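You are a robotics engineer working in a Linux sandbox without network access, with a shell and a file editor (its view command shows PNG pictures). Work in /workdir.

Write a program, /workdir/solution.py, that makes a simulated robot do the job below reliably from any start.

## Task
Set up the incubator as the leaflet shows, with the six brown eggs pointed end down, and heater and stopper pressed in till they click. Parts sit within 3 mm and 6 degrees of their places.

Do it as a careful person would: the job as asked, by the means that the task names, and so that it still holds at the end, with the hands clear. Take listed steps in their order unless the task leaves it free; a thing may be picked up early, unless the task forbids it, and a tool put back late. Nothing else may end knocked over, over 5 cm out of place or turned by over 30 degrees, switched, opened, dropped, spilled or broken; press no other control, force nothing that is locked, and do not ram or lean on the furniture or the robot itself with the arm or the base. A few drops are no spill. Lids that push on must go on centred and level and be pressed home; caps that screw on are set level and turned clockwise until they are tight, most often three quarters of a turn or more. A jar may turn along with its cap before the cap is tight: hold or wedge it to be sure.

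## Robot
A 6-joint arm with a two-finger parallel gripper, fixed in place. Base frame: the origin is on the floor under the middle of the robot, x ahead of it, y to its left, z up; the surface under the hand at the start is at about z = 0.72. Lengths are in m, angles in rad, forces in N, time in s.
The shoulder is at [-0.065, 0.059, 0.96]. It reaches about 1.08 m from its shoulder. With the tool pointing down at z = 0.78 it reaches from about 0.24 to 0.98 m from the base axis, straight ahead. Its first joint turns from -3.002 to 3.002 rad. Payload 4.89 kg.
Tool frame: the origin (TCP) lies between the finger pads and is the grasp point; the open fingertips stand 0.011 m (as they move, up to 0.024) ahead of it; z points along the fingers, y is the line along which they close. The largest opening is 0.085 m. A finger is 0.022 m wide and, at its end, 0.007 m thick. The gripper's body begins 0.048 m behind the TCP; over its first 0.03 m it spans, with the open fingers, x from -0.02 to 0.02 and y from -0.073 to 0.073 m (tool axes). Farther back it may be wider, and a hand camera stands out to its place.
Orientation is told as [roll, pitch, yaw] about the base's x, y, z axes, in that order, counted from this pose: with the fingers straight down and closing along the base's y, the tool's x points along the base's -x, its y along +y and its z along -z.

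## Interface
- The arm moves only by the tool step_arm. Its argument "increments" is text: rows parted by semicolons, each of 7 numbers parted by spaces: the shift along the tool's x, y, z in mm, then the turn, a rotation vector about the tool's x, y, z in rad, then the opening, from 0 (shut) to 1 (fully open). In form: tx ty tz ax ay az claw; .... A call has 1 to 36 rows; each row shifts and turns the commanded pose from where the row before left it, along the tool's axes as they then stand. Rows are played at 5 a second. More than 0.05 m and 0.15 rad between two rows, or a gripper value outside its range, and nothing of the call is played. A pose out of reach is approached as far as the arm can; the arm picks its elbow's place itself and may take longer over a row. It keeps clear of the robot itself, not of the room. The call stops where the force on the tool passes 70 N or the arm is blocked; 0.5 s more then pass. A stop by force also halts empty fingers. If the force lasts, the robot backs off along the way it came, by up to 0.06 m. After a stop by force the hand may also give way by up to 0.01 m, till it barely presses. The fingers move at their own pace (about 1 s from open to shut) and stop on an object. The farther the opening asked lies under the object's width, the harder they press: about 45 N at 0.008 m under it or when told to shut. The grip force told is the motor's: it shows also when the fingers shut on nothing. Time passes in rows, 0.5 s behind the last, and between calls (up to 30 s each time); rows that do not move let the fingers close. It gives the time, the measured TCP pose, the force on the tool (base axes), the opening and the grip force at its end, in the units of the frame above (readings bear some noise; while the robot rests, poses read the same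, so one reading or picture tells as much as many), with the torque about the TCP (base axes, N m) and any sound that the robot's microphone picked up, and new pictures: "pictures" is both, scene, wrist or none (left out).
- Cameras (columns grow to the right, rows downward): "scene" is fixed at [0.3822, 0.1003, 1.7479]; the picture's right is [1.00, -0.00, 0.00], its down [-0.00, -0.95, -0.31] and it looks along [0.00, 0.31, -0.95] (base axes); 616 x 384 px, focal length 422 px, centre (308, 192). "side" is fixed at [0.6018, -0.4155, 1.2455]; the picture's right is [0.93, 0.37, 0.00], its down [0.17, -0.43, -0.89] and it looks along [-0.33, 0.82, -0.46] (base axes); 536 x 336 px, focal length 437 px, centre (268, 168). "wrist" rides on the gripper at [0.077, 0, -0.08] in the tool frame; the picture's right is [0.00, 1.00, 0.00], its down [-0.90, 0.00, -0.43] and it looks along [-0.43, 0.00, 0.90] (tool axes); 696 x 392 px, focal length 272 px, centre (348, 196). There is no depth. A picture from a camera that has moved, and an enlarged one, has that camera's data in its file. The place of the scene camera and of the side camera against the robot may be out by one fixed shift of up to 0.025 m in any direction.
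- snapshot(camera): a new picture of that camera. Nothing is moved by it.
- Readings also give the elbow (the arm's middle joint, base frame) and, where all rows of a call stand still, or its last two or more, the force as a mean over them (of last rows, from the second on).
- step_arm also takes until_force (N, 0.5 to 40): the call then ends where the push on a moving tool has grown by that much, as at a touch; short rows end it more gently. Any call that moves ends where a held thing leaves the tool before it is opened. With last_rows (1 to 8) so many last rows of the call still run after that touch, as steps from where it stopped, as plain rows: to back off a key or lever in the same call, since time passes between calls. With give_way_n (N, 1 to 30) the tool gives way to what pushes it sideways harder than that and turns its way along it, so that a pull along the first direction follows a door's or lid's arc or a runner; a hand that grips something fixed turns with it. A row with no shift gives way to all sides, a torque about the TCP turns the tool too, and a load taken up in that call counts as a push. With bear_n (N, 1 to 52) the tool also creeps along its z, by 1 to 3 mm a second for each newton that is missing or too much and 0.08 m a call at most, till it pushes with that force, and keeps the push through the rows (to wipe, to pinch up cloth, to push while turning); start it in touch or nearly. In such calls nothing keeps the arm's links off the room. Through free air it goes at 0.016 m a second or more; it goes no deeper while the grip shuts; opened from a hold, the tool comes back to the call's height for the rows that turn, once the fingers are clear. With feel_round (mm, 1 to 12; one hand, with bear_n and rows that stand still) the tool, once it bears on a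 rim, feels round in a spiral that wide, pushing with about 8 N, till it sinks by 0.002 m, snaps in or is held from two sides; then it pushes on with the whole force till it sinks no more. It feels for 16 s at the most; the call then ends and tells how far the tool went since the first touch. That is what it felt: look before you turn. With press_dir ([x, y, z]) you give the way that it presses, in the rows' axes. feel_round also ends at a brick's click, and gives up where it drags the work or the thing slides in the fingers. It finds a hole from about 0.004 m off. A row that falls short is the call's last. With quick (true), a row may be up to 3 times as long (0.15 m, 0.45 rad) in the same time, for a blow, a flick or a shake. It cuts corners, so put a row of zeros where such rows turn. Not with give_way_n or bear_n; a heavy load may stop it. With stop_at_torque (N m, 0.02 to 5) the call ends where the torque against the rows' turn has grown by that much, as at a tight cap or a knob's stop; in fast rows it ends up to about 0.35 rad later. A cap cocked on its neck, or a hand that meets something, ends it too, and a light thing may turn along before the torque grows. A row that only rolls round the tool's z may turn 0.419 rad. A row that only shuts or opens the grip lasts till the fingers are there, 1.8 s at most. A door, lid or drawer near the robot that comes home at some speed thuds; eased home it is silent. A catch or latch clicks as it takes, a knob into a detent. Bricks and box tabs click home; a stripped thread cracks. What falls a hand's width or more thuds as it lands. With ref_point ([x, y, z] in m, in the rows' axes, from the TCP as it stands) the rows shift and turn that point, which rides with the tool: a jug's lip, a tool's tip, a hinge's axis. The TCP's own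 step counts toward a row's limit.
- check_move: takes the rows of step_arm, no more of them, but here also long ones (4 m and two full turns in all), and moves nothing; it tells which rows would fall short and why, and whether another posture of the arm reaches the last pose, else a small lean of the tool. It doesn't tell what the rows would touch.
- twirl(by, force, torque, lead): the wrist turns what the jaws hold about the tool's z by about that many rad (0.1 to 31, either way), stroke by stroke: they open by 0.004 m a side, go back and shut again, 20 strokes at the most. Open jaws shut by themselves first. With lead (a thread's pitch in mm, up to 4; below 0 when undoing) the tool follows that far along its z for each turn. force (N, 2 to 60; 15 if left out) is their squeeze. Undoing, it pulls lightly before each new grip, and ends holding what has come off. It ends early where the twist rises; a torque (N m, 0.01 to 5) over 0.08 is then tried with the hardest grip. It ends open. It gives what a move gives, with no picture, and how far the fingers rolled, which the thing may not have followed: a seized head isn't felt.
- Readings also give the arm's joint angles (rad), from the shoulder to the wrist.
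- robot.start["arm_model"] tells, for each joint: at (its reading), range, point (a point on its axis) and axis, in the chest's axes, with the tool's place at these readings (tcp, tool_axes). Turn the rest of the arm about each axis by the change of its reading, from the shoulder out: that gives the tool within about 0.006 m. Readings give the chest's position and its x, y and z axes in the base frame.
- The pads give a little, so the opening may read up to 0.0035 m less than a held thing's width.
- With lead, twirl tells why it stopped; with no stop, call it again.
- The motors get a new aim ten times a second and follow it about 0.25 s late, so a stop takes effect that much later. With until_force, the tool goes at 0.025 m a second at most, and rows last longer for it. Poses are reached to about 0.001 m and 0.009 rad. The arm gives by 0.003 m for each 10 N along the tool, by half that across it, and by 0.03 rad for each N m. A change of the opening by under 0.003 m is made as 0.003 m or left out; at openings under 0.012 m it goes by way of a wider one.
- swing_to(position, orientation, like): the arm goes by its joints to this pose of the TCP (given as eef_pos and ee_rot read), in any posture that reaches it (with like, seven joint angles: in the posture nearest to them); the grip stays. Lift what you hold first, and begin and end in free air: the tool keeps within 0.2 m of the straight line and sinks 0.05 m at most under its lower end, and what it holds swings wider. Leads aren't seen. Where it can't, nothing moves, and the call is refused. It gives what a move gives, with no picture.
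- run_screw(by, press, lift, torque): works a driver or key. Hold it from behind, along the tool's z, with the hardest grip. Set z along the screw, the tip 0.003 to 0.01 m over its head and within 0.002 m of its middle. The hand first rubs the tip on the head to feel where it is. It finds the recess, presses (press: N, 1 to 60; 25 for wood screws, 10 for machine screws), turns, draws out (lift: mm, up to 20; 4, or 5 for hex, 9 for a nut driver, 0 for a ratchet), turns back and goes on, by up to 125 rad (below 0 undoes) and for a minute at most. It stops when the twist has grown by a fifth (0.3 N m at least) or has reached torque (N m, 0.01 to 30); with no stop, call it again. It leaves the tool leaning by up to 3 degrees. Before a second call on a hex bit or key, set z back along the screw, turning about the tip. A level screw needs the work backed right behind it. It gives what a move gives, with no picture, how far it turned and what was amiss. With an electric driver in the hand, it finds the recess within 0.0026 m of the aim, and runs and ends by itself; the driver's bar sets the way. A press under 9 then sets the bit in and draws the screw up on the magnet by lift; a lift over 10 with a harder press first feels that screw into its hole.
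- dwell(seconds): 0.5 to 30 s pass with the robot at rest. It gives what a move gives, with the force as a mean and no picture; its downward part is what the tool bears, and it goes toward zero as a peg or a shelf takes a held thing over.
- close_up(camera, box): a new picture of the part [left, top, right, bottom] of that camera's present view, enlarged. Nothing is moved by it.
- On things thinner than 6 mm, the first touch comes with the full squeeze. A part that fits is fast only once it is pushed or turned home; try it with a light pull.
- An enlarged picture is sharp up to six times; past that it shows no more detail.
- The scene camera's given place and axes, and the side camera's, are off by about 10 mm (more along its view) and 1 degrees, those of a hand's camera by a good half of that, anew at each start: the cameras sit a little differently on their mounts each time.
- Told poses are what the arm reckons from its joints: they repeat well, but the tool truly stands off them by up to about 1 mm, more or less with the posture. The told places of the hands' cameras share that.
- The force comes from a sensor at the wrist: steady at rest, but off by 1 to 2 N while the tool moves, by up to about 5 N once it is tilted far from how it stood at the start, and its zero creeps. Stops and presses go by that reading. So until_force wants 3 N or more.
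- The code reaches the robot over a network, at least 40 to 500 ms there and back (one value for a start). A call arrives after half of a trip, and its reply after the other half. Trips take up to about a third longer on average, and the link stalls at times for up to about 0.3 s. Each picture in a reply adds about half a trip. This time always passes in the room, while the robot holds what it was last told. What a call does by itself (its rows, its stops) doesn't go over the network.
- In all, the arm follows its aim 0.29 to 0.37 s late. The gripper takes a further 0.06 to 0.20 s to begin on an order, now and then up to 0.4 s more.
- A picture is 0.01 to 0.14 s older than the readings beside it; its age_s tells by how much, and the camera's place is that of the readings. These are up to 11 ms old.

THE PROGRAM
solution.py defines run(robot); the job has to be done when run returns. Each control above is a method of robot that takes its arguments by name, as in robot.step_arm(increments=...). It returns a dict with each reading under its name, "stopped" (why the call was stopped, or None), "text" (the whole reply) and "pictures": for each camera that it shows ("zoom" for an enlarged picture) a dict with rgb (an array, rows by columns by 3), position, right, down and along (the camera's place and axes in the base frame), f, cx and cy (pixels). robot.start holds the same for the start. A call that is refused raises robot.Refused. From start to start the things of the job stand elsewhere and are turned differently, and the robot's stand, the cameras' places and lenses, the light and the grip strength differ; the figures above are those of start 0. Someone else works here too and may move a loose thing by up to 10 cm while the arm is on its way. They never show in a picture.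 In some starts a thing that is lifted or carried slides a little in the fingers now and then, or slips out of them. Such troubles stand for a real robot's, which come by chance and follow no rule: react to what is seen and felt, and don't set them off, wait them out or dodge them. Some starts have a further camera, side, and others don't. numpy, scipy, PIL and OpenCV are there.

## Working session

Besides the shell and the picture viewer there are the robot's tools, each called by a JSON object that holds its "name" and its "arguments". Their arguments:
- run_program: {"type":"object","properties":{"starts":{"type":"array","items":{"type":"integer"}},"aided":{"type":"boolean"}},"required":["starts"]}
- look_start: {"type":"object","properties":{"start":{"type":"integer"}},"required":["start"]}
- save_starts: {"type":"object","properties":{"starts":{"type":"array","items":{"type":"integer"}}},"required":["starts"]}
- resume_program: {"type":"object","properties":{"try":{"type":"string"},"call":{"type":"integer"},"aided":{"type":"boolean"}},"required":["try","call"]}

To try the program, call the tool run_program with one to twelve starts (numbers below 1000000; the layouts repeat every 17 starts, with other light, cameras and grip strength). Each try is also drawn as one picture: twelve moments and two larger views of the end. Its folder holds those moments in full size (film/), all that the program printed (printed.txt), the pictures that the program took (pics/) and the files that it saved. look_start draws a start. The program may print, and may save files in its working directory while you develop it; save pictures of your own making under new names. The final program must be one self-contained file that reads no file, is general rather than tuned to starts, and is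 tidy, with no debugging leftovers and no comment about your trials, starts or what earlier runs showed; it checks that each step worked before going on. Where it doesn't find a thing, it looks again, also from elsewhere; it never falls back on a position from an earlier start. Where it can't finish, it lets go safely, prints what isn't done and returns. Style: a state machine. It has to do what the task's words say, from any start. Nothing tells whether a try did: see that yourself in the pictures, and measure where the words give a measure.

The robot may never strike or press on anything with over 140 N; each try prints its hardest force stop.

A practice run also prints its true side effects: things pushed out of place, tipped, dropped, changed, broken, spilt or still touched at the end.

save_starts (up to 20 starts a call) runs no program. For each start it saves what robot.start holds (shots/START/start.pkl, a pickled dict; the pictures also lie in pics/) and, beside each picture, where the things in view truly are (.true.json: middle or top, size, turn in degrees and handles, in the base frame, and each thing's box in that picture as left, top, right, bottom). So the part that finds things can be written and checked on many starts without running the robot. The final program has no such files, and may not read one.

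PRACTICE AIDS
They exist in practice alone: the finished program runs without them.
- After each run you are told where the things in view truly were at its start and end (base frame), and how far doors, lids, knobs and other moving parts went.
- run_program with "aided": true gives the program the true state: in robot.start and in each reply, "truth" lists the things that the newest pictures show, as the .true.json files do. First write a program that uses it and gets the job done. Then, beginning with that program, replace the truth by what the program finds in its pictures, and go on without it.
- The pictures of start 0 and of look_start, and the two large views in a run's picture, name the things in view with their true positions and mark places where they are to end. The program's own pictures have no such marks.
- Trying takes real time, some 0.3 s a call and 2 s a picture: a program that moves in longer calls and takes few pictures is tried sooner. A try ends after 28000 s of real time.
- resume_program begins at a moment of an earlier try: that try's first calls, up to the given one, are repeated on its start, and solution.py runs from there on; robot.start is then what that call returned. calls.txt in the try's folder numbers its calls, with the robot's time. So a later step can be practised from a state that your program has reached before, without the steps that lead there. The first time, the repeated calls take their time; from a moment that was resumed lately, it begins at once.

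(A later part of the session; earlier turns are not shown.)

View /workdir/m.png

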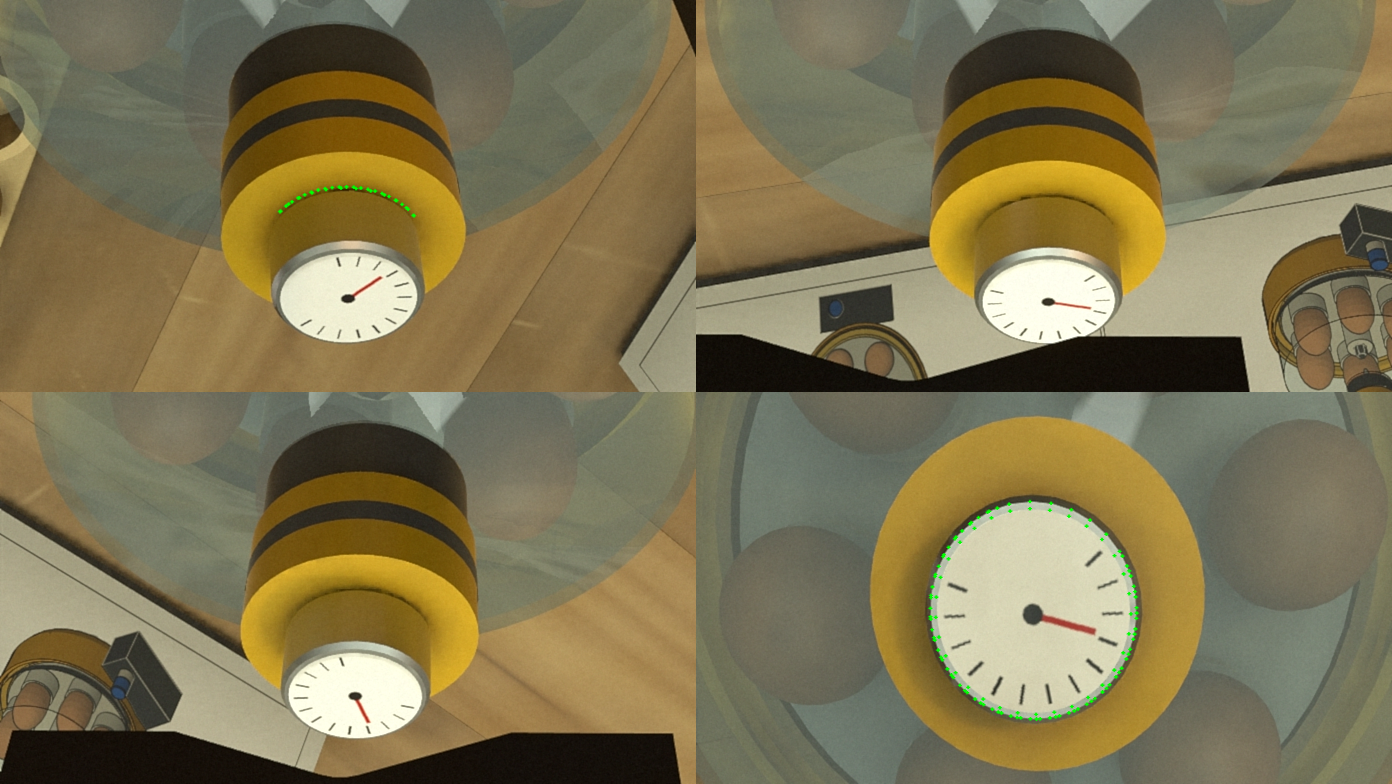

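```bash
cd /workdir && grep -h -B1 "review: a pose" runs/029_start1*/log.txt | cut -c1-420; grep -B9 "fingers met" runs/029_start102/log.txt | cut -c1-190; grep -B12 -A8 "no thermometer" runs/029_start100/log.txt | cut -c1-160
```

```text
   call529 t854 {} pos [ 222.4  330.3 1005. ] F [-0.1, 0.4, 0.2] w85.2/0 out of reach, approached as far as the arm can: row 10 (row 10: the arm would meet the robot's body; short by 0.016 m and 0.087 rad)
  >> review: a pose was out of reach
--
   call430 t599 {} pos [ 222.1  329.7 1003.2] F [0.6, 1.2, 0.9] w85.1/0 out of reach, approached as far as the arm can: row 9 (row 9: the arm would meet the robot's body; short by 0.017 m and 0.087 rad)
  >> review: a pose was out of reach
CHOOSE call398 t622 thermometer w42.3/0 
INSPECT call398 t622 thermometer w42.3/0 
   fit#189 thermometer sup 0.80 seen 0.82 at [240.54 561.43 732.83] moved [ 2.59  1.15 -3.51] tilt 69.8 turned [-3.14  7.29  2.2 ]
   fit#190 thermometer sup 0.92 seen 0.84 at [240.48 561.53 733.7 ] moved [-0.07  0.1   0.87] tilt 69.9 turned [-8.16 -2.93  1.87]
GRASP call405 t632 thermometer w85.2/0 lean-30 o48 g34/8
   call408 t641 {'until_force': 10} pos [210.9 501.8 790.6] F [-0.2, -0.2, 0.8] w48.0/0 
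   fit#191 thermometer sup 0.93 seen 0.77 at [240.47 561.53 733.7 ] moved [-0.   -0.    0.01] tilt 69.9 turned [-2.46  8.77 -2.1 ]
   fit#192 thermometer sup 0.96 seen 0.57 at [239.5  561.9  733.78] moved [-0.97  0.37  0.08] tilt 69.9 turned [-0.    0.    1.85]
   call410 t643 {'until_force': 5} pos [212.6 504.4 788.7] F [0.2, 0.0, 1.5] w48.0/0 stopped in row 3: F
  >> grasp: the fingers met something at the thermometer
--
INSPECT call420 t658 thermometer w85.2/0 
   call422 t674 {'until_force': 10} pos [269.2 624.3 862.7] F [-0.2, 0.0, 0.0] w85.2/0 
   fit#207 thermometer sup 0.63 seen 0.83 at [242.56 565.48 725.31] moved [ 4.02 -2.07 -5.82] tilt 76.0 turned [ 0.   -0.   -7.97]
   fit#208 thermometer sup 0.92 seen 0.83 at [241.38 564.15 733.66] moved [-1.17 -1.34  8.36] tilt 69.9 turned [-2.87  8.08 -3.14]
GRASP call428 t682 thermometer w85.2/0 lean-40 o48 g34/8
   call431 t691 {'until_force': 10} pos [215.2 512.8 796.3] F [-0.3, -0.3, 1.1] w48.0/0 
   fit#209 thermometer sup 0.91 seen 0.80 at [241.32 564.1  733.78] moved [-0.06 -0.05  0.12] tilt 69.9 turned [-7.91 -2.34  1.76]
   fit#210 thermometer sup 0.92 seen 0.68 at [241.06 563.83 733.99] moved [-0.26 -0.27  0.21] tilt 69.9 turned [ 0.   -0.    0.06]
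   call433 t693 {'until_force': 5} pos [217.  517.3 790.1] F [-0.5, 0.6, 2.2] w48.0/0 stopped in row 5: F
  >> grasp: the fingers met something at the thermometer
   sits heater True [-0.45 -0.25  1.32] tilt 0.0 twist 0.0
PRESS call376 t487 heater w85.1/0 
   call379 t492 {'until_force': 10} pos [428.7 568.1 913.2] F [-0.2, 0.5, 0.5] w0.0/29 
   call381 t496 {'until_force': 4} pos [429.6 568.4 904.3] F [-0.4, -0.4, 0.7] w0.0/31 stopped in row 9: F
   call382 t498 {'bear_n': 12} pos [429.7 568.6 904. ] F [-0.3, -2.0, 12.4] w0.0/31 
   call383 t500 {'bear_n': 20} pos [429.9 568.4 903. ] F [-4.1, -3.6, 20.4] w0.0/31 heard: snap
VERIFY call385 t502 heater w0.0/28 
   fit#193 base sup 0.00 seen 0.00 at [415.11 553.85 743.97] moved [0. 0. 0.] tilt 0.1 turned [ 0. -0.  0.]
   fit#194 dome sup 1.00 seen 0.32 at [429.23 568.32 806.92] moved [-0.29  0.17  0.01] tilt 0.0 turned [-0.   -0.   -0.01]
   fit#195 heater sup 0.98 seen 0.92 at [429.2  568.37 863.31] moved [-0.03  0.04  0.1 ] tilt 0.0 turned [0.  0.  1.9]
   sits heater True [-0.05 -0.01  0.1 ] tilt 0.0 twist 0.0
CHOOSE call389 t505 heater w85.1/0 
  >> no thermometer is to be seen
SURVEY call389 t505 heater w85.1/0 
CHOOSE call397 t516 heater w85.1/0 
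INSPECT call397 t516 thermometer w85.1/0 
   fit#222 thermometer sup 0.92 seen 0.83 at [561.59 649.05 737.76] moved [-0.35 -0.32  1.2 ] tilt 90.0 turned [0.   0.   0.09]
   fit#223 thermometer sup 0.20 seen 0.85 at [558.94 654.6  760.86] moved [0.28 3.12 4.95] tilt 171.9 turned [-1.55 -7.92  0.83]
   fit#224 thermometer sup 0.93 seen 0.85 at [561.77 649.04 737.11] moved [ 0.18 -0.01 -0.65] tilt 90.0 turned [0. 0. 0.]
   fit#225 thermometer sup 0.15 seen 0.80 at [552.84 643.54 753.69] moved [-5.83 -7.95 -2.21] tilt 171.9 turned [-6.66  4.57  8.86]
GRASP call404 t544 thermometer w85.1/0 lean50 o48 g34/4
```

```bash
cd /workdir && cat mk.sh && wc -l src/* && cat src/1_geometry.py src/2_parts.py
```

```text
#!/bin/sh
# mk.sh [final]
cd /workdir; cat src/[0-9]*.py > solution.py; [ "$1" = final ] || cat dev/hook.py >> solution.py; python3 -m py_compile solution.py && wc -l solution.py
  175 src/1_geometry.py
  229 src/2_parts.py
  195 src/3_hand.py
  277 src/4_vision.py
  129 src/5_search.py
  218 src/6_bench.py
  236 src/7_planner.py
  507 src/8_job.py
 1966 total
"""Set up the egg incubator as its leaflet shows.

Order of work: two water pots, drive shaft, egg carrier, six eggs, dome, heater,
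thermometer, filler stopper.  Each part is found by colour and outline, measured by
fitting its edges in close-ups of the hand camera, set into its seat with guarded
moves and then looked at again.

Lengths are in mm, angles in degrees and forces in N.  A pose is a 4 x 4 matrix.
"""
import re
from collections import Counter
from contextlib import suppress
from dataclasses import dataclass
from enum import Enum, auto
from functools import lru_cache
from itertools import islice, product

import cv2
import numpy as np
from numpy.linalg import inv, norm
from scipy.linalg import block_diag
from scipy.spatial.transform import Rotation


# --------------------------------------------------------------------------- geometry

UP = np.array([0.0, 0.0, 1.0])


def sin(degrees):
    return np.sin(np.radians(degrees))


def cos(degrees):
    return np.cos(np.radians(degrees))


def wrap(degrees, period=360.0):
    return (degrees + period / 2) % period - period / 2


def bearing(vector):
    return np.degrees(np.arctan2(vector[1], vector[0]))


def unit(vectors):
    return vectors / (norm(vectors, axis=-1, keepdims=True) + 1e-12)


def pose(position=(0, 0, 0), rotation=np.eye(3)):
    matrix = np.eye(4)
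    matrix[:3, :3], matrix[:3, 3] = rotation, position
    return matrix


def shift(x=0.0, y=0.0, z=0.0):
    return pose((x, y, z))


def turn(x=0.0, y=0.0, z=0.0):
    """The pose turned by this rotation vector."""
    return pose(rotation=cv2.Rodrigues(np.radians([float(x), y, z]))[0])


def turn_vector(matrix):
    return Rotation.from_matrix(matrix[:3, :3]).as_rotvec(degrees=True)


def swing(start, end):
    """The shortest turn that takes one direction into another."""
    axis = np.cross(start, end)
    angle = np.degrees(np.arctan2(norm(axis), np.dot(start, end)))
    return turn(*(unit(axis) * angle if norm(axis) > 1e-9 else (angle, 0, 0)))


def apply(matrix, points):
    return np.asarray(points, float) @ matrix[:3, :3].T + matrix[:3, 3]


def place(matrix):
    return matrix[:3, 3]


def yaw(matrix):
    """The heading of a pose once its z axis is swung upright."""
    return bearing((swing(matrix[:3, 2], UP) @ matrix)[:3, 0])


def angle_between(a, b):
    return np.degrees(np.arccos(np.clip(np.dot(unit(a), unit(b)), -1, 1)))


def tilt(matrix):
    return angle_between(matrix[:3, 2], UP)


def levelled(matrix):
    return pose(place(matrix)) @ turn(z=yaw(matrix))


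def raised(matrix, height):
    return shift(z=height) @ matrix


def circle(radius, z, centre=(0, 0), count=32, span=(0, 360)):
    angles = np.linspace(*span, count, endpoint=span != (0, 360))
    return np.c_[centre[0] + radius * cos(angles), centre[1] + radius * sin(angles), np.full(count, z)]


def segment(start, end, count=6, trim=0.15):
    return np.array(start) + np.linspace(trim, 1 - trim, count)[:, None] * (np.array(end) - start)


def polygon(corners, count=6, trim=0.15):
    return [segment(a, b, count, trim) for a, b in zip(corners, np.roll(corners, -1, axis=0))]


def rectangle(half_x, half_y, z, centre=(0, 0)):
    return np.array([(centre[0] + i * half_x, centre[1] + j * half_y, z)
                     for i, j in ((-1, -1), (1, -1), (1, 1), (-1, 1))], float)


def hexagon(across_flats, z):
    return circle(across_flats / 2 / cos(30), z, count=6, span=(30, 330))


def ring(outer, low, high, inner=0.0, centre=(0, 0), rounding=0.0):
    """A tube or, without an inner radius, a cylinder along z."""
    return (*centre, inner or -outer - 1e3, outer, low, high, rounding)


def block(xs, ys, zs):
    return [sum(span) / 2 for span in (xs, ys, zs)] + [abs(span[1] - span[0]) / 2 for span in (xs, ys, zs)]


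class Solid:
    """A body made of rings and blocks, for clearance, occlusion and silhouettes."""

    def __init__(self, rings=(), blocks=()):
        self.rings = np.array(rings, float).reshape(-1, 7)
        self.blocks = np.array(blocks, float).reshape(-1, 6)
        self.hulls = [self._ring_hull(*row) for row in self.rings]
        self.hulls += [np.vstack([rectangle(a, b, z + side * c, (x, y)) for side in (-1, 1)])
                       for x, y, z, a, b, c in self.blocks]
        self.corners = np.vstack(self.hulls)
        self.middle = (self.corners.min(0) + self.corners.max(0)) / 2
        self.radius = norm(self.corners - self.middle, axis=1).max()

    @staticmethod
    def _ring_hull(x, y, _inner, outer, low, high, rounding):
        arcs = (0, 30, 60, 85) if rounding else (0,)
        return np.vstack([circle(outer + rounding * cos(arc), end + side * rounding * sin(arc), (x, y), 20)
                          for end, side in ((low, -1), (high, 1)) for arc in arcs])

    def distance(self, points):
        """Signed distance of points, given in the body's frame."""
        best = np.full(len(points), np.inf)
        if len(self.rings):
            x, y, inner, outer, low, high, rounding = self.rings.T
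            rho = np.hypot(points[:, :1] - x, points[:, 1:2] - y)
            across = np.maximum(inner - rho, rho - outer)
            along = np.maximum(low - points[:, 2:], points[:, 2:] - high)
            outside = np.hypot(np.maximum(across, 0), np.maximum(along, 0))
            best = (outside + np.minimum(np.maximum(across, along), 0) - rounding).min(1)
        if len(self.blocks):
            x, y, z = (np.abs(points[:, k:k + 1] - self.blocks[:, k]) - self.blocks[:, k + 3] for k in range(3))
            outside = np.sqrt(np.maximum(x, 0) ** 2 + np.maximum(y, 0) ** 2 + np.maximum(z, 0) ** 2)
            best = np.minimum(best, (outside + np.minimum(np.maximum(np.maximum(x, y), z), 0)).min(1))
        return best

    def bottom(self, at):
        return apply(at, self.corners)[:, 2].min()

    def top(self, at):
        return apply(at, self.corners)[:, 2].max()


# --------------------------------------------------------------------------- the parts

LIGHTER, DARKER, ANY = 1.0, -1.0, 0.0     # how the inside of an edge differs from its outside
BLUER = np.array([-1.0, 0.0, 1.0])
UPRIGHT = np.eye(4)


@dataclass(frozen=True)
class Grip:
    """The fingers close across a part's z axis at this height, their tips reaching depth beyond it."""
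    width: float
    height: float
    depth: float
    squeeze: float = 8.0        # how far under the width they are told to go
    sides: tuple = ()           # headings of the tool round the axis; none given means any
    leans: tuple = (0,)

    def tool(self, side, lean):
        """The tool's pose in the part's frame; a lean above 0 brings the camera toward the part's foot."""
        return (shift(z=self.height) @ turn(z=side) @ turn(y=-lean) @ DOWN
                @ shift(z=self.depth - tip_length(self.width)))


@dataclass(eq=False)
class Part:
    """The shape and look of a kind of thing, in its own frame."""
    name: str
    solid: Solid
    colour: str
    bulges: list                # (points of a convex piece, sense): its silhouette is an edge
    creases: list = ()          # (curve, sense): edges that show from above
    soles: list = ()            # (curve, sense): edges that show from below
    seams: list = ()            # (curve, sense): edges that show from all round
    count: int = 1
    period: float = 0.0         # the turn about z that leaves it alike; 0 for a round part
    rests: tuple = (UPRIGHT,)   # how it stands or lies on the table as a rule
    upsets: tuple = ()          # how else it may land when it falls
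    grips: tuple = ()
    hides_itself: bool = True
    level: float = 0.0          # the height at which its colour shows best as it stands, if not its middle
    border: float = 30.0        # how much of its footprint, from the outline in, tells it apart

    def edges(self, eye):
        return [*[(contour(points, eye), sense) for points, sense in self.bulges], *self.seams,
                *[(curve, sense) for curve, sense in self.creases if eye[2] > curve[0, 2] + 10],
                *[(curve, sense) for curve, sense in self.soles if eye[2] < curve[0, 2] - 10]]


@dataclass(eq=False)
class Thing:
    """A part as it was last seen and, once it is seated, the thing that it sits in."""
    part: Part
    at: np.ndarray
    seated: bool = False
    host: "Thing" = None
    clicked: bool = False

    @property
    def middle(self):
        return apply(self.at, self.part.solid.middle)

    @property
    def body(self):
        return self.part.solid, self.at


def contour(points, eye, count=64):
    """Evenly spread points on the silhouette of a convex point set, counter-clockwise as seen."""
    local = (points - eye) @ swing(UP, unit(eye - points.mean(0)))[:3, :3]
    flat = (1000 * local[:, :2] / -local[:, 2:]).astype(np.float32)
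    order = cv2.convexHull(flat, returnPoints=False).ravel()
    order = np.r_[order, order[0]]
    run = np.r_[0, np.cumsum(norm(np.diff(flat[order], axis=0), axis=1))]
    spots = (np.arange(count) + 0.5) / count * run[-1]
    return np.stack([np.interp(spots, run, points[order, k]) for k in range(3)], 1)


def lathe(*profile):
    return np.vstack([circle(radius, z, count=48) for radius, z in profile])


def rim(outer, inner, z, centre=(0, 0), count=24):
    """The two edges of a ring's bright top."""
    return [(circle(outer, z, centre, count), LIGHTER), (circle(inner, z, centre, count), DARKER)]


def sides(corners, sense, count=6):
    return [(line, sense) for line in polygon(corners, count)]


def lying(angle, height):
    """A part tipped over by an angle, with its foot at this height."""
    return shift(z=height) @ turn(y=angle)


POT_SEATS = [(-48.0, 0.0), (48.0, 0.0)]
FILLER_NECK = (30.0, -122.0)
CUPS = [(60 * cos(angle), 60 * sin(angle)) for angle in range(0, 360, 60)]
STAND_RINGS = [(x, y) for x in (-66, 0, 66) for y in (-33, 33)]
DIAL_TICKS, DIAL_GAP, DIAL_NEEDLE = range(-30, 211, 20), range(230, 311, 20), 153.5
SHAFT_POST, SPARE_POST = (85.0, 28.0), (11.2, 10.6)
ANY_LEAN = tuple(range(-170, 181, 10))

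BASE = Part(
    "base", colour="yellow", period=360,
    solid=Solid([ring(100, 0, 12), ring(100, 0, 37, 86), ring(100, 0, 46, 96), ring(13, 0, 36, 6.5),
                 ring(11.1, 30, 48, 8.1, FILLER_NECK)],
                [block((-55, 55), (-140, -100), (0, 39))]),
    bulges=[],
    creases=[*rim(100, 95.9, 46, count=72), (circle(85.7, 37, count=72), DARKER), (circle(13, 36.2, count=24), ANY),
             *sides(hexagon(12.5, 36.2), DARKER, 3), *rim(11.1, 8.1, 48, FILLER_NECK),
             *[edge for seat in POT_SEATS for edge in sides(rectangle(20.55, 31.55, 18.3, seat), LIGHTER)],
             *[edge for seat in POT_SEATS for edge in sides(rectangle(18, 29, 18.3, seat), DARKER)]])

POT = Part(
    "water pot", colour="blue", count=2, period=180,
    solid=Solid(blocks=[block((-17, 17), (-28, 28), (0, 21))]),
    bulges=[(np.vstack([circle(radius, z, corner[:2], 16) for corner in rectangle(13.05, 23.95, 0)
                        for radius, z in ((3.4, 0.2), (3.9, 20.8))]), BLUER)],
    creases=sides(rectangle(15.2, 26.15, 20.95), DARKER),
    upsets=(lying(90, 17), lying(180, 21)),
    grips=(Grip(55.7, 15, 6, 3, (0, 180)), Grip(33.9, 15, 6, 3, (90, 270)),
           Grip(55.7, 17, 3.5, 3, (0, 180)), Grip(33.9, 17, 3.5, 3, (90, 270)),
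           Grip(55.7, 15, 4, 3, (0, 180), ANY_LEAN), Grip(55.7, 8, 4, 3, (0, 180), ANY_LEAN)))

SHAFT = Part(
    "drive shaft", colour="black", period=60,
    solid=Solid([ring(6, 0, 70)]),
    bulges=[(np.vstack([hexagon(9.1, 0), hexagon(11.9, 2), hexagon(11.9, 68), hexagon(9.1, 70)]), DARKER)],
    creases=sides(hexagon(9.1, 70), LIGHTER, 4),
    rests=(shift(z=6),), upsets=(lying(90, 6),), level=56,
    grips=(Grip(11.9, 54, 16, 8, tuple(range(30, 360, 60))), Grip(13.2, 54, -0.5, 8, tuple(range(0, 360, 60)), (-60, 60))))

CARRIER = Part(
    "egg carrier", colour="white", period=60,
    solid=Solid([ring(83, 0, 4), ring(15, 0, 40, 6.5), *[ring(21.6, 0, 20, 18.5, cup) for cup in CUPS]]),
    bulges=[],
    creases=[(circle(83, 4, count=60), LIGHTER), (circle(15, 40, count=24), LIGHTER),
             *sides(hexagon(12.25, 40), DARKER, 3), *[edge for cup in CUPS for edge in rim(21.6, 18.5, 20, cup)]],
    level=8, grips=(Grip(30, 27, 13),))

EGG = Part(
    "egg", colour="brown", count=6,
    solid=Solid([ring(0, 22, 34, rounding=20.8)]), hides_itself=False,
    bulges=[(lathe(*[(20.76 * sin(t) * (1 - 0.12 * cos(t)), max(0, 26.65 - 28.32 * cos(t)))
                     for t in range(5, 180, 5)]), ANY)],
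    rests=(UPRIGHT, lying(81, 16)), upsets=(lying(180, 55),),
    grips=(Grip(41.6, 30, 12, 3.5, leans=ANY_LEAN), Grip(41.6, 30, 6, 3.5, leans=ANY_LEAN)))

DOME = Part(
    "dome", colour="grey",
    solid=Solid([ring(93, 0, 63), ring(78, 0, 70), ring(55, 0, 77), ring(36, 0, 83), ring(26.2, 0, 100)]),
    hides_itself=False, bulges=[],
    creases=[(circle(radius, z, count=count), ANY) for radius, z, count in ((93, 62, 72), (26.15, 99.8, 40), (21.4, 99.8, 40))],
    grips=(Grip(52.4, 93.5, 6.5),))

HEATER = Part(
    "heater", colour="yellow",
    solid=Solid([ring(28, 10, 32), ring(21, 0, 10)]),
    bulges=[(lathe((28, 10), (28, 32)), ANY)],
    creases=[(circle(28, 32, count=48), LIGHTER), (circle(5, 32, count=16), DARKER)],
    soles=[(circle(21, 0), DARKER)],
    upsets=(lying(90, 28), lying(180, 32)),
    grips=(Grip(56, 22, 10), Grip(56, 19, 6, leans=ANY_LEAN)))

THERMOMETER = Part(
    "thermometer", colour="white",
    solid=Solid([ring(17, 58, 72), ring(3, 0, 58)]),
    bulges=[(lathe((16, 58), (17, 59), (17, 71), (16, 72)), ANY), (lathe((1.5, 0), (3, 4), (3, 58)), ANY)],
    creases=[(circle(16, 72), ANY)], seams=[(circle(17, 59), ANY), (circle(17, 71), ANY)],
    rests=(lying(90, 17), lying(76, 2.2)), upsets=(lying(180, 72),),
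    grips=(Grip(34, 65, 8, leans=ANY_LEAN), Grip(34, 65, 4, leans=ANY_LEAN),
           Grip(6, 42, 5, 3, leans=ANY_LEAN), Grip(6, 26, 5, 3, leans=ANY_LEAN)))

STOPPER = Part(
    "stopper", colour="blue",
    solid=Solid([ring(11, 8, 21), ring(8, 0, 8)]),
    bulges=[(lathe((11, 8), (11, 20), (10, 21)), BLUER)],
    creases=[(circle(10, 21, count=24), ANY)],
    soles=[(circle(7.5, 0, count=24), DARKER)],
    rests=(UPRIGHT, lying(60, 5.5)), upsets=(lying(90, 11), lying(180, 21)),
    grips=(Grip(22, 15.5, 6, leans=ANY_LEAN), Grip(22, 14, 3, leans=ANY_LEAN), Grip(22, 11, 2, leans=ANY_LEAN)))

BOARD = Part(
    "parts board", colour="pale", period=180, level=6, border=10,
    solid=Solid([ring(15, 0, 30, 7.5, SHAFT_POST), ring(13, 0, 45.5, 3.6, SPARE_POST)],
                [block((-110, 110), (-55, 55), (0, 6))]),
    bulges=[],
    creases=[*sides(rectangle(110, 55, 6), LIGHTER, 16), (circle(15, 30, SHAFT_POST, 20), ANY),
             *rim(13, 3.6, 45.5, SPARE_POST, 16)])

STAND = Part(
    "egg stand", colour="pale", period=180, level=8, border=6,
    solid=Solid([ring(24, 0, 24, 18.5, centre) for centre in STAND_RINGS], [block((-95, 95), (-62.5, 62.5), (0, 8))]),
    bulges=[],
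    creases=[*sides(rectangle(95, 62.5, 8), LIGHTER, 12),
             *[edge for centre in STAND_RINGS for edge in rim(24, 18.5, 24, centre, 20)]])

HOOP = Part("iron hoop", colour="grey", solid=Solid([ring(76.5, 0, 20, 60)]), level=20, border=15,
            bulges=[], creases=[(circle(76.5, 20), ANY), (circle(60, 20), ANY)])

LEAFLET = Part("leaflet", colour="grey", period=360, solid=Solid(blocks=[block((-210, 210), (0, 5), (0, 325))]),
               rests=(turn(x=-33),), level=2, bulges=[], creases=[(segment((-210, 0, 1), (210, 0, 1), 40, 0.02), ANY)])


@dataclass(frozen=True, eq=False)
class Step:
    """A step of the leaflet: a part goes into seats of its host, entering them by depth."""
    part: Part
    host: Part
    seats: list
    depth: float
    short: float = 0.0          # how far above its seat it may be let go
    clicks: bool = False
    reviews: tuple = ()         # the parts to look over from all sides once the step is done


STEPS = (Step(POT, BASE, [shift(*seat, 12) for seat in POT_SEATS], depth=6.5, short=2),
         Step(SHAFT, BASE, [shift(z=16)], depth=20),
         Step(CARRIER, SHAFT, [shift(z=20.8)], depth=50),
         Step(EGG, CARRIER, [shift(*cup, 4) for cup in CUPS], depth=16, short=4, reviews=(EGG,)),
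         Step(DOME, BASE, [shift(z=37)], depth=9),
         Step(HEATER, DOME, [shift(z=90.3)], depth=10, short=1, clicks=True),
         Step(THERMOMETER, HEATER, [shift(z=-26.4)], depth=58, short=14),
         Step(STOPPER, BASE, [shift(*FILLER_NECK, 40)], depth=8, short=3, clicks=True,
              reviews=(DOME, HEATER, THERMOMETER, STOPPER)))
STEP_OF = {step.part: step for step in STEPS}
```

```bash
cd /workdir && cat src/3_hand.py src/4_vision.py
```

```text
# ------------------------------------------------------------------------ arm and hand

DOWN = turn(y=180)          # the tool's axes with the fingers straight down, at zero yaw
FULL_OPENING = 85.0
FINGER_LINK = 57.15
GIVE = 0.3                  # how far the arm gives along the tool for each newton


def tip_length(opening):
    """How far the fingertips stand ahead of the TCP; the fingers move on an arc."""
    return FINGER_LINK * np.sqrt(1 - (opening / 2 / FINGER_LINK - sin(5.5)) ** 2) - 32.6


def finger_blocks(opening):
    half, tip = opening / 2, tip_length(opening)
    elbow = 63 + 0.13 * opening
    slabs = [(11, half, half + 7, tip - 7, tip), (11, half, half + 13.5, tip - 39, tip - 7),
             (14, half, half + 22, tip - 45, tip - 39), (15, half, half + 32, tip - 55, tip - 45),
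             (18, half, (half + 32 + elbow) / 2 + 3, tip - 72, tip - 55), (18, 0, elbow, -100, tip - 72)]
    return [block((-x, x), (side * near, side * far), (back, front))
            for x, near, far, back, front in slabs for side in (-1, 1)]


@lru_cache(maxsize=None)
def gripper(opening):
    """The hand as the camera on it sees it, for an opening in whole mm."""
    return Solid(blocks=finger_blocks(opening) + [block((-20, 20), (-35, 35), (-100, -48))])


@lru_cache(maxsize=None)
def gripper_skin(opening):
    """Points on the fingers, the body and the camera, in the tool's frame."""
    points = [circle(42, z, count=16) for z in range(-240, -80, 20)]
    camera = block((45, 100), (-25, 25), (-115, -72))
    for x, y, z, a, b, c in [*gripper(opening).blocks, camera]:
        pitch = 5.6 if z > -20 else 13
        axes = [np.linspace(-half, half, int(np.ceil(2 * half / pitch)) + 1) for half in (a, b, c)]
        grid = np.stack(np.meshgrid(*axes), -1).reshape(-1, 3)
        points.append(grid[(np.abs(grid) > np.array([a, b, c]) - 1e-6).sum(1) >= (1 if z > -20 else 2)] + (x, y, z))
    return np.vstack(points)


class Arm:
    """Closed-form postures of the arm, from the model that the robot tells."""

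    def __init__(self, start):
        model = start["arm_model"]
        points = 1000 * (np.array(model["point"]) + start["chest position"])
        tcp = 1000 * (np.array(model["tcp"]) + start["chest position"])
        left, roll = unit(np.array(model["axis"][1])), unit(np.array(model["axis"][6]))
        wrist = points[6] + roll * np.dot(points[5] - points[6], roll)

        def in_plane(vector):
            return norm(vector - left * np.dot(vector, left))

        self.shoulder = points[0]
        self.stretch = in_plane(points[3] - points[1]) + in_plane(points[4] - points[3])
        self.wrist_link = in_plane(wrist - points[4])
        self.wrist_offset = np.dot(wrist - points[4], left)
        self.side = np.dot(wrist - self.shoulder, left)
        self.tool_length = norm(tcp - wrist)

    def heading(self, point):
        """The first joint's angle that brings the wrist to this point."""
        ray = (point - self.shoulder)[:2]
        return bearing(ray) - np.degrees(np.arcsin(min(1.0, self.side / norm(ray))))

    def posture(self, tool):
        """The wrist's joints, and the strain of the posture: 0 is easy, over 1 not to be had."""
        wrist = place(tool) - self.tool_length * tool[:3, 2]
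        heading = self.heading(wrist)
        left = np.array([-sin(heading), cos(heading), 0])
        link = unit(np.cross(tool[:3, 2], left))
        joint = wrist - self.wrist_link * link
        span = norm(joint - self.side * left - self.shoulder)
        twist = self.lean_and_twist(tool)[1] - self.heading(place(tool))
        roll = twist + wrap(-bearing((-np.dot(link, tool[:3, 0]), np.dot(link, tool[:3, 1]))) - twist)
        strain = max(0.0, (span - self.stretch + 40) / 37, (260 - span) / 70, (abs(roll) - 110) / 57,
                     (abs(angle_between(tool[:3, 2], left) - 90) - 45) / 25)
        return np.array([wrist, joint, joint - self.wrist_offset * left]), strain

    def lean_and_twist(self, tool):
        """The tool's lean from upright and its yaw, counted so that the last joint stays in range."""
        lean = swing(-UP, tool[:3, 2])
        heading = self.heading(place(tool))
        return turn_vector(lean), heading + wrap(bearing((inv(lean) @ tool @ DOWN)[:3, 0]) - heading)

    def line(self, start, end, step, angle=7.5):
        """Poses along the straight way from start (left out) to end."""
        (lean_0, twist_0), (lean_1, twist_1) = self.lean_and_twist(start), self.lean_and_twist(end)
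        turning = np.hypot(norm(lean_1 - lean_0), twist_1 - twist_0) + 0.3 * norm(lean_1 - lean_0)
        count = int(max(1, np.ceil(norm(place(end) - place(start)) / step), np.ceil(turning / angle)))
        return [pose(place(start) + share * (place(end) - place(start)))
                @ turn(*(lean_0 + share * (lean_1 - lean_0))) @ turn(z=twist_0 + share * (twist_1 - twist_0)) @ DOWN
                for share in np.arange(1, count + 1) / count]


class Motion(Enum):
    ARRIVED = "the move is done"
    TOUCHED = "the hand met something"
    SHORT = "a pose was out of reach"
    LOST = "the part has slipped out of the fingers"


class Hand:
    """Moves the tool to absolute poses and keeps its latest readings."""

    def __init__(self, robot):
        self.robot = robot
        self.arm = Arm(robot.start)
        self.sounds = []
        self._read(robot.start)
        self.aim = self.pose.copy()
        self.asked = min(FULL_OPENING, self.opening)

    def _read(self, reply):
        rotation = Rotation.from_euler("xyz", reply["ee_rot"]).as_matrix()
        self.pose = pose(1000 * np.array(reply["eef_pos"]), rotation) @ DOWN
        self.opening = 1000 * reply["gripper_width"]
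        self.squeeze = reply["finger_force"]
        self.force = np.array(reply["force"])
        self.sounds += re.findall("snap|click|pop", str(reply.get("heard", "")))

    def heard_click(self):
        """Whether a part was heard to snap in, and not to pop out again."""
        return self.sounds[-1:] in (["snap"], ["click"])

    def _rows(self, poses):
        rows = []
        for before, after in zip([self.aim, *poses], poses):
            step = inv(before) @ after
            numbers = [*place(step), *np.radians(turn_vector(step)), self.asked / FULL_OPENING]
            rows.append(" ".join(f"{number:.5f}" for number in numbers))
        return "; ".join(rows)

    def follow(self, poses, **options):
        """Play one row for each pose."""
        for first in range(0, len(poses), 36):
            batch = poses[first:first + 36]
            reply = self.robot.step_arm(increments=self._rows(batch), **options)
            self._read(reply)
            if reply["stopped"] or "out of reach" in reply["text"]:
                self.aim = self.pose.copy()
                why = reply["stopped"] or ""
                return Motion.TOUCHED if "force" in why or "blocked" in why else Motion.LOST if why else Motion.SHORT
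            self.aim = batch[-1].copy()
            if norm(self.force) < 6:
                self._trim_aim()
        return Motion.ARRIVED

    def _trim_aim(self):
        """Keep the reckoned aim within the motors' resolution of the measured pose."""
        offset = np.clip(place(self.aim) - place(self.pose), -0.7, 0.7)
        angles = np.clip(turn_vector(self.aim @ inv(self.pose)), -0.33, 0.33)
        self.aim = pose(place(self.pose) + offset, (turn(*angles) @ self.pose)[:3, :3])

    def path(self, stops, step, angle=7.5):
        return [p for start, end in zip([self.aim, *stops], stops) for p in self.arm.line(start, end, step, angle)]

    def move(self, *stops, step=45.0, **options):
        return self.follow(self.path(stops, step), **options)

    def can_reach(self, *stops):
        poses = self.path(stops, 150, 30)[:36]
        try:
            return "every row is in reach" in self.robot.check_move(increments=self._rows(poses))["text"]
        except self.robot.Refused:
            return False

    def centre(self, goal, point=(0, 0, 0), tolerance=0.6):
        """Go to a nearby pose and take out what is left of the error at a point that rides with the tool."""
        motion = self.move(goal, step=10)
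        for _ in range(2):
            error = apply(goal, point) - apply(self.pose, point)
            if motion is not Motion.ARRIVED or norm(error[:2]) < tolerance:
                break
            motion = self.follow([pose(0.8 * error) @ self.aim])
        return motion

    def grip(self, opening):
        self.asked = float(np.clip(opening, 0, FULL_OPENING))
        return self.follow([self.aim] * 3)

    def bear(self, force):
        """Push along the tool with this force, and keep the push."""
        self._read(self.robot.step_arm(increments=self._rows([self.aim] * 8), bear_n=force))
        self.aim = self.pose @ shift(z=GIVE * np.dot(self.force, -self.pose[:3, 2]))

    def feel_round(self, radius, force):
        """Feel for a hole round the spot where the load touches, and push it down there."""
        self._read(self.robot.step_arm(increments=self._rows([self.aim] * 3), bear_n=force, feel_round=radius,
                                       press_dir=[round(float(-value), 4) for value in self.aim[2, :3]]))
        self.aim = self.pose.copy()


# ---------------------------------------------------------------------------- pictures

class View:
    """One picture.  Its camera stands at frame @ mount; hand lists the bodies that ride with it."""

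    def __init__(self, picture, frame, mount=np.eye(4), hand=()):
        self.rgb = np.asarray(picture["rgb"], np.float32)
        self.smooth = cv2.GaussianBlur(self.rgb, (0, 0), 0.9)
        self.size = np.array(self.rgb.shape[1::-1])
        self.focal = picture["f"]
        self.centre = np.array([picture["cx"], picture["cy"]]) - 0.5
        self.frame, self.camera, self.hand = frame, frame @ mount, hand

    @property
    def eye(self):
        return place(self.camera)

    def project(self, points):
        local = (points - self.eye) @ self.camera[:3, :3]
        return self.centre + self.focal * local[..., :2] / np.maximum(local[..., 2:], 1.0)

    def scale(self, point):
        """Pixels for each mm at this point."""
        return self.focal / max(1.0, np.dot(point - self.eye, self.camera[:3, 2]))

    def shows(self, pixels, margin=2):
        return ((pixels > margin) & (pixels < self.size - 1 - margin)).all(-1)

    def sample(self, image, pixels):
        pixels = pixels.astype(np.float32)
        return cv2.remap(image, pixels[..., 0], pixels[..., 1], cv2.INTER_LINEAR, borderMode=cv2.BORDER_REPLICATE)


def told_frame(picture):
    axes = np.array([picture["right"], picture["down"], picture["along"]]).T
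    return pose(1000 * np.array(picture["position"]), Rotation.from_matrix(axes).as_matrix())


class Eye:
    """The camera on the hand.  Its mount is counted from the TCP, along the camera's told axes."""

    def __init__(self, robot, hand):
        self.robot, self.hand = robot, hand
        self.lens = robot.start["pictures"]["wrist"]
        told = told_frame(self.lens)
        self.axes = pose(rotation=(inv(hand.pose) @ told)[:3, :3])
        self.mount = pose((place(told) - place(hand.pose)) @ told[:3, :3])

    @property
    def on_tool(self):
        return self.axes @ self.mount

    def view(self, picture):
        frame = pose(place(self.hand.pose), told_frame(picture)[:3, :3])
        return View(picture, frame, self.mount, [(gripper(round(self.hand.opening)), self.hand.pose)])

    def snapshot(self):
        return self.view(self.robot.snapshot(camera="wrist")["pictures"]["wrist"])

    def close_up(self, points):
        """An enlarged picture that just holds these points."""
        size = np.array(np.shape(self.lens["rgb"])[1::-1])
        local = apply(inv(self.hand.pose @ self.on_tool), points)
        pixels = np.clip(size / 2 + self.lens["f"] * local[:, :2] / np.maximum(local[:, 2:], 1.0), 0, size)
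        half = size / 2 * np.clip((np.ptp(pixels, axis=0) / size).max(), 1 / 6, 0.99)
        middle = np.clip((pixels.min(0) + pixels.max(0)) / 2, half, size - half)
        box = [int(value) for value in (*(middle - half), *(middle + half))]
        return self.view(self.robot.close_up(camera="wrist", box=box)["pictures"]["zoom"])

    def looking_at(self, point, distance, heading, slant=0.0, lean=0.0):
        """The tool's pose, leaning forward by lean, from which the camera sees a point slant from the vertical."""
        rotation = turn(z=heading) @ turn(y=-lean) @ DOWN
        ray = np.array([sin(slant) * cos(heading), sin(slant) * sin(heading), -cos(slant)])
        return pose(point - distance * ray - apply(rotation, place(self.on_tool))) @ rotation


# ------------------------------------------------------------------------ edge fitting

def in_sight(points, eye, own, others):
    """Which points the eye sees past their own body and other bodies, each a (solid, pose) pair."""
    rays = unit(eye - points)
    clear = np.ones(len(points), bool)
    for (solid, at), margin in [(body, -0.4) for body in own] + [(body, 1.0) for body in others]:
        start, way = apply(inv(at), points), rays @ at[:3, :3]
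        along = np.maximum(((solid.middle - start) * way).sum(1), 0)
        near = np.flatnonzero(clear & (norm(start + along[:, None] * way - solid.middle, axis=1) < solid.radius + 2))
        run = np.maximum(along[near] - solid.radius - 2, 1.5)
        for _ in range(24):
            if not len(near):
                break
            distance = solid.distance(start[near] + run[:, None] * way[near])
            clear[near[distance < margin]] = False
            run = run + np.maximum(distance, 1.5)
            alive = (distance >= margin) & (run < along[near] + solid.radius)
            near, run = near[alive], run[alive]
    return clear


class Trace:
    """A part's visible edge points in one view, and the edges of the picture that go with them."""

    def __init__(self, part, at, view, others):
        self.view = view
        curves = part.edges(apply(inv(at), view.eye))
        points = np.vstack([curve for curve, _ in curves])
        tangents = np.vstack([np.gradient(curve, axis=0) for curve, _ in curves])
        senses = np.vstack([np.broadcast_to(sense, curve.shape) for curve, sense in curves])
        world = apply(at, points)
        keep = view.shows(view.project(world))
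        own = [(part.solid, at)] if part.hides_itself else []
        keep[keep] = in_sight(world[keep], view.eye, own, [*others, *view.hand])
        self.share_seen = keep.mean()
        self.points, self.tangents, self.senses = points[keep], tangents[keep], senses[keep]
        self.scale = view.scale(apply(at, part.solid.middle))

    def strengths(self, at, span):
        """The strength of fitting edges along each point's normal, up to span pixels either way."""
        self.pixels = self.view.project(apply(at, self.points))
        along = unit(self.view.project(apply(at, self.points + 0.01 * self.tangents)) - self.pixels)
        self.normals = np.c_[along[:, 1], -along[:, 0]]
        offsets = np.arange(-span - 8, span + 9)
        across = self.pixels[:, None] + offsets[:, None] * self.normals[:, None]
        sideways = along[:, None] * np.clip(0.5 * self.scale, 0.8, 3)
        colours = sum(self.view.sample(self.view.smooth, across + side * sideways) for side in (-1, 0, 1)) / 3
        slope = colours[:, 2:] - colours[:, :-2]
        change, shading = slope[:, 6:-6], (slope[:, :-12] + slope[:, 12:]) / 2
        strength = np.minimum(norm(change, axis=2), 1.5 * norm(change - shading, axis=2)) / (colours[:, 7:-7].mean(2) + 40)
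        return np.where((change * self.senses[:, None]).sum(2) < 0, 0, strength), offsets[7:-7]

    def slide(self, at, reach):
        """The shift in pixels, of up to reach mm, that lays the whole outline best on edges."""
        span = int(np.ceil(reach * self.scale))
        strength, offsets = self.strengths(at, int(1.42 * span) + 1)
        strength = cv2.blur(np.sqrt(np.clip(strength - 0.02, 0, 0.2)).astype(np.float32), (3, 1))
        steps = np.linspace(-span, span, min(2 * span + 1, 41))
        shifts = np.stack(np.meshgrid(steps, steps), -1).reshape(-1, 2)
        columns = np.rint(self.normals @ shifts.T - offsets[0]).astype(int)
        score = np.take_along_axis(strength, columns, 1).mean(0)
        return shifts[np.argmax(score * (1 - 0.1 * (shifts ** 2).sum(1) / span ** 2))]

    def match(self, at, reach, slide=np.zeros(2)):
        """Pair each point with the most likely edge within reach mm."""
        spread = max(1.5, reach * self.scale)
        strength, offsets = self.strengths(at, int(np.ceil(spread + norm(slide))))
        before, middle, after = strength[:, :-2], strength[:, 1:-1], strength[:, 2:]
        miss = (offsets[1:-1] - (self.normals @ slide)[:, None]) / spread
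        peaks = (middle >= after) & (middle > before) & (middle > 0.03) & (np.abs(miss) <= 1.3)
        score = peaks * np.sqrt(middle) * np.exp(-miss ** 2)
        rows, best = np.arange(len(score)), score.argmax(1)
        a, b, c = before[rows, best], middle[rows, best], after[rows, best]
        offset = offsets[1:-1][best] + np.clip(0.5 * (a - c) / np.minimum(a - 2 * b + c, -1e-9), -0.5, 0.5)
        self.targets = self.pixels + offset[:, None] * self.normals
        self.weights = peaks[rows, best] * np.minimum(1, b / 0.1)

    def misses(self, world):
        """How far the points lie off their edges, in mm, and the gradient of that."""
        view, axes = self.view, self.view.camera[:3, :3]
        local = (world - view.eye) @ axes
        miss = ((view.project(world) - self.targets) * self.normals).sum(1)
        slope = np.c_[self.normals, -(self.normals * local[:, :2]).sum(1) / local[:, 2]] * view.focal / local[:, 2:]
        return miss / self.scale, slope @ axes.T / self.scale


@dataclass
class Fit:
    """A measured pose, the share of the part's visible edges that bear it out, and the share that was visible."""
    at: np.ndarray
    support: float = 0.0
    seen: float = 0.0
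    mount: np.ndarray = None


def leeway(shifts, turns, axes=np.eye(3)):
    """The weights of a belief that a pose is out by about so much along and about some axes."""
    return block_diag(*[axes @ np.diag(np.square(1 / spreads)) @ axes.T
                        for spreads in (np.array(shifts, float), np.radians(turns))])


FAIR_SUPPORT, GOOD_SUPPORT = 0.42, 0.55
STANDING_STILL = leeway((2, 2, 0.2), (0.02, 0.02, 0.5))
ROCKING = leeway((2, 2, 0.2), (1.5, 1.5, 1.5))
RESTING = leeway((6, 6, 2), (0.02, 0.02, 8))
LEANING = leeway((6, 6, 3), (6, 6, 8))


def fit_edges(part, guess, views, belief, reach=4.0, others=(), mount=None):
    """Refine a part's pose on the edges that lie within reach of it in some views.

    With mount, the mount of the hand's camera is refined along with it.  Each view is
    also let shift a little, as the arm stands slightly off its told poses.
    """
    belief = block_diag(belief, np.eye(3 * len(views)) / 0.25 ** 2)
    if mount is not None:
        belief = block_diag(belief, leeway((10, 10, 10), (2, 2, 2)))
        for view in views:
            view.camera = view.frame @ mount
    state, at = np.zeros(len(belief)), guess
    pivot = apply(guess, part.solid.middle)
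    for stage, window in enumerate((max(1.0, 0.35 * reach), max(1.0, 0.2 * reach), 0.8, 0.5, 0.4)):
        drifts = state[6:6 + 3 * len(views)].reshape(-1, 3)
        if stage in (0, 1, 3):
            traces = [Trace(part, at, view, others) for view in views]
        live = [(k, trace) for k, trace in enumerate(traces) if len(trace.points) >= 8]
        if not live:
            return Fit(guess, mount=mount)
        for k, trace in live:
            drifted = pose(drifts[k]) @ at
            trace.match(drifted, window, trace.slide(drifted, reach) if stage == 0 else np.zeros(2))
        for softness in ((8, 3, 1, 0.5) if stage == 0 else (0.6, 0.3, 0.3)):
            normal, gradient = belief.copy(), belief @ state
            for k, trace in live:
                world = apply(at, trace.points)
                miss, slope = trace.misses(world + state[6 + 3 * k:9 + 3 * k])
                rows = np.zeros((len(world), len(state)))
                rows[:, :3] = rows[:, 6 + 3 * k:9 + 3 * k] = slope
                rows[:, 3:6] = np.cross(world - pivot - state[:3], slope)
                if mount is not None:
                    axes = trace.view.camera[:3, :3]
                    rows[:, -6:] = -np.c_[slope @ axes, np.cross(world - trace.view.eye, slope) @ axes]
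                soft = max(softness * window, 0.5 / trace.scale)
                weight = trace.weights / (1 + (miss / soft) ** 2) / (0.2 ** 2 + trace.scale ** -2 / 2)
                normal += rows.T @ (rows * weight[:, None])
                gradient += rows.T @ (miss * weight)
            state = state - np.linalg.solve(normal, gradient)
            at = pose(pivot + state[:3]) @ turn(*np.degrees(state[3:6])) @ pose(-pivot) @ guess
            if mount is not None:
                refined = mount @ pose(state[-6:-3]) @ turn(*np.degrees(state[-3:]))
                for view in views:
                    view.camera = view.frame @ refined
    hits = []
    for k, trace in live:
        miss, _ = trace.misses(apply(at, trace.points) + state[6 + 3 * k:9 + 3 * k])
        hits.append((trace.weights > 0) & (np.abs(miss) < max(0.35, 0.8 / trace.scale)))
    return Fit(at, np.concatenate(hits).mean(), np.mean([trace.share_seen for trace in traces]),
               None if mount is None else refined)


def best_of(fits):
    return max(fits, key=lambda fit: fit.support)


OPEN_TURNS = {BASE: range(0, 360, 6), CARRIER: range(0, 60, 10), SHAFT: (0, 20, 40), BOARD: (0, 180)}


def variants(part, guess):
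    """The poses that a footprint leaves open."""
    if not 45 < tilt(guess) < 135:
        return [guess @ turn(z=angle) for angle in OPEN_TURNS.get(part, (0,))]
    middle = pose(apply(guess, part.solid.middle))
    return [guess, guess @ shift(z=-7), guess @ shift(z=7), middle @ turn(z=180) @ inv(middle) @ guess]


def rested(part, at, rests):
    """The pose turned about its middle into the nearest of some ways of resting."""
    up, middle = at[2, :3], pose(part.solid.middle)
    ups = [apply(turn(z=twist), rest[2, :3]) for rest in rests
           for twist in (np.arange(0, 360, part.period) if part.period else [bearing(up) - bearing(rest[2, :3])])]
    return at @ middle @ swing(max(ups, key=up.dot), up) @ inv(middle)


def refit(part, guesses, views, belief, reach, others=()):
    """The best fit from any of some guesses, polished."""
    fit = best_of(fit_edges(part, guess, views, belief, reach, others) for guess in guesses)
    return best_of([fit, fit_edges(part, fit.at, views, belief, reach / 2, others)])


def settle(part, guesses, views, reach, others=(), leaning=()):
    """The best fit of a part that rests as in one of the guesses or, if the views show that it does, that leans."""
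    fit = refit(part, guesses, views, RESTING, reach, others)
    if leaning:
        other = refit(part, [fit.at, *leaning], views, LEANING, reach, others)
        plain = len(views) > 1 and angle_between(other.at[:3, 2], fit.at[:3, 2]) > 3
        if other.support > fit.support + (-0.01 if plain else 0.08):
            return other
    return fit
```

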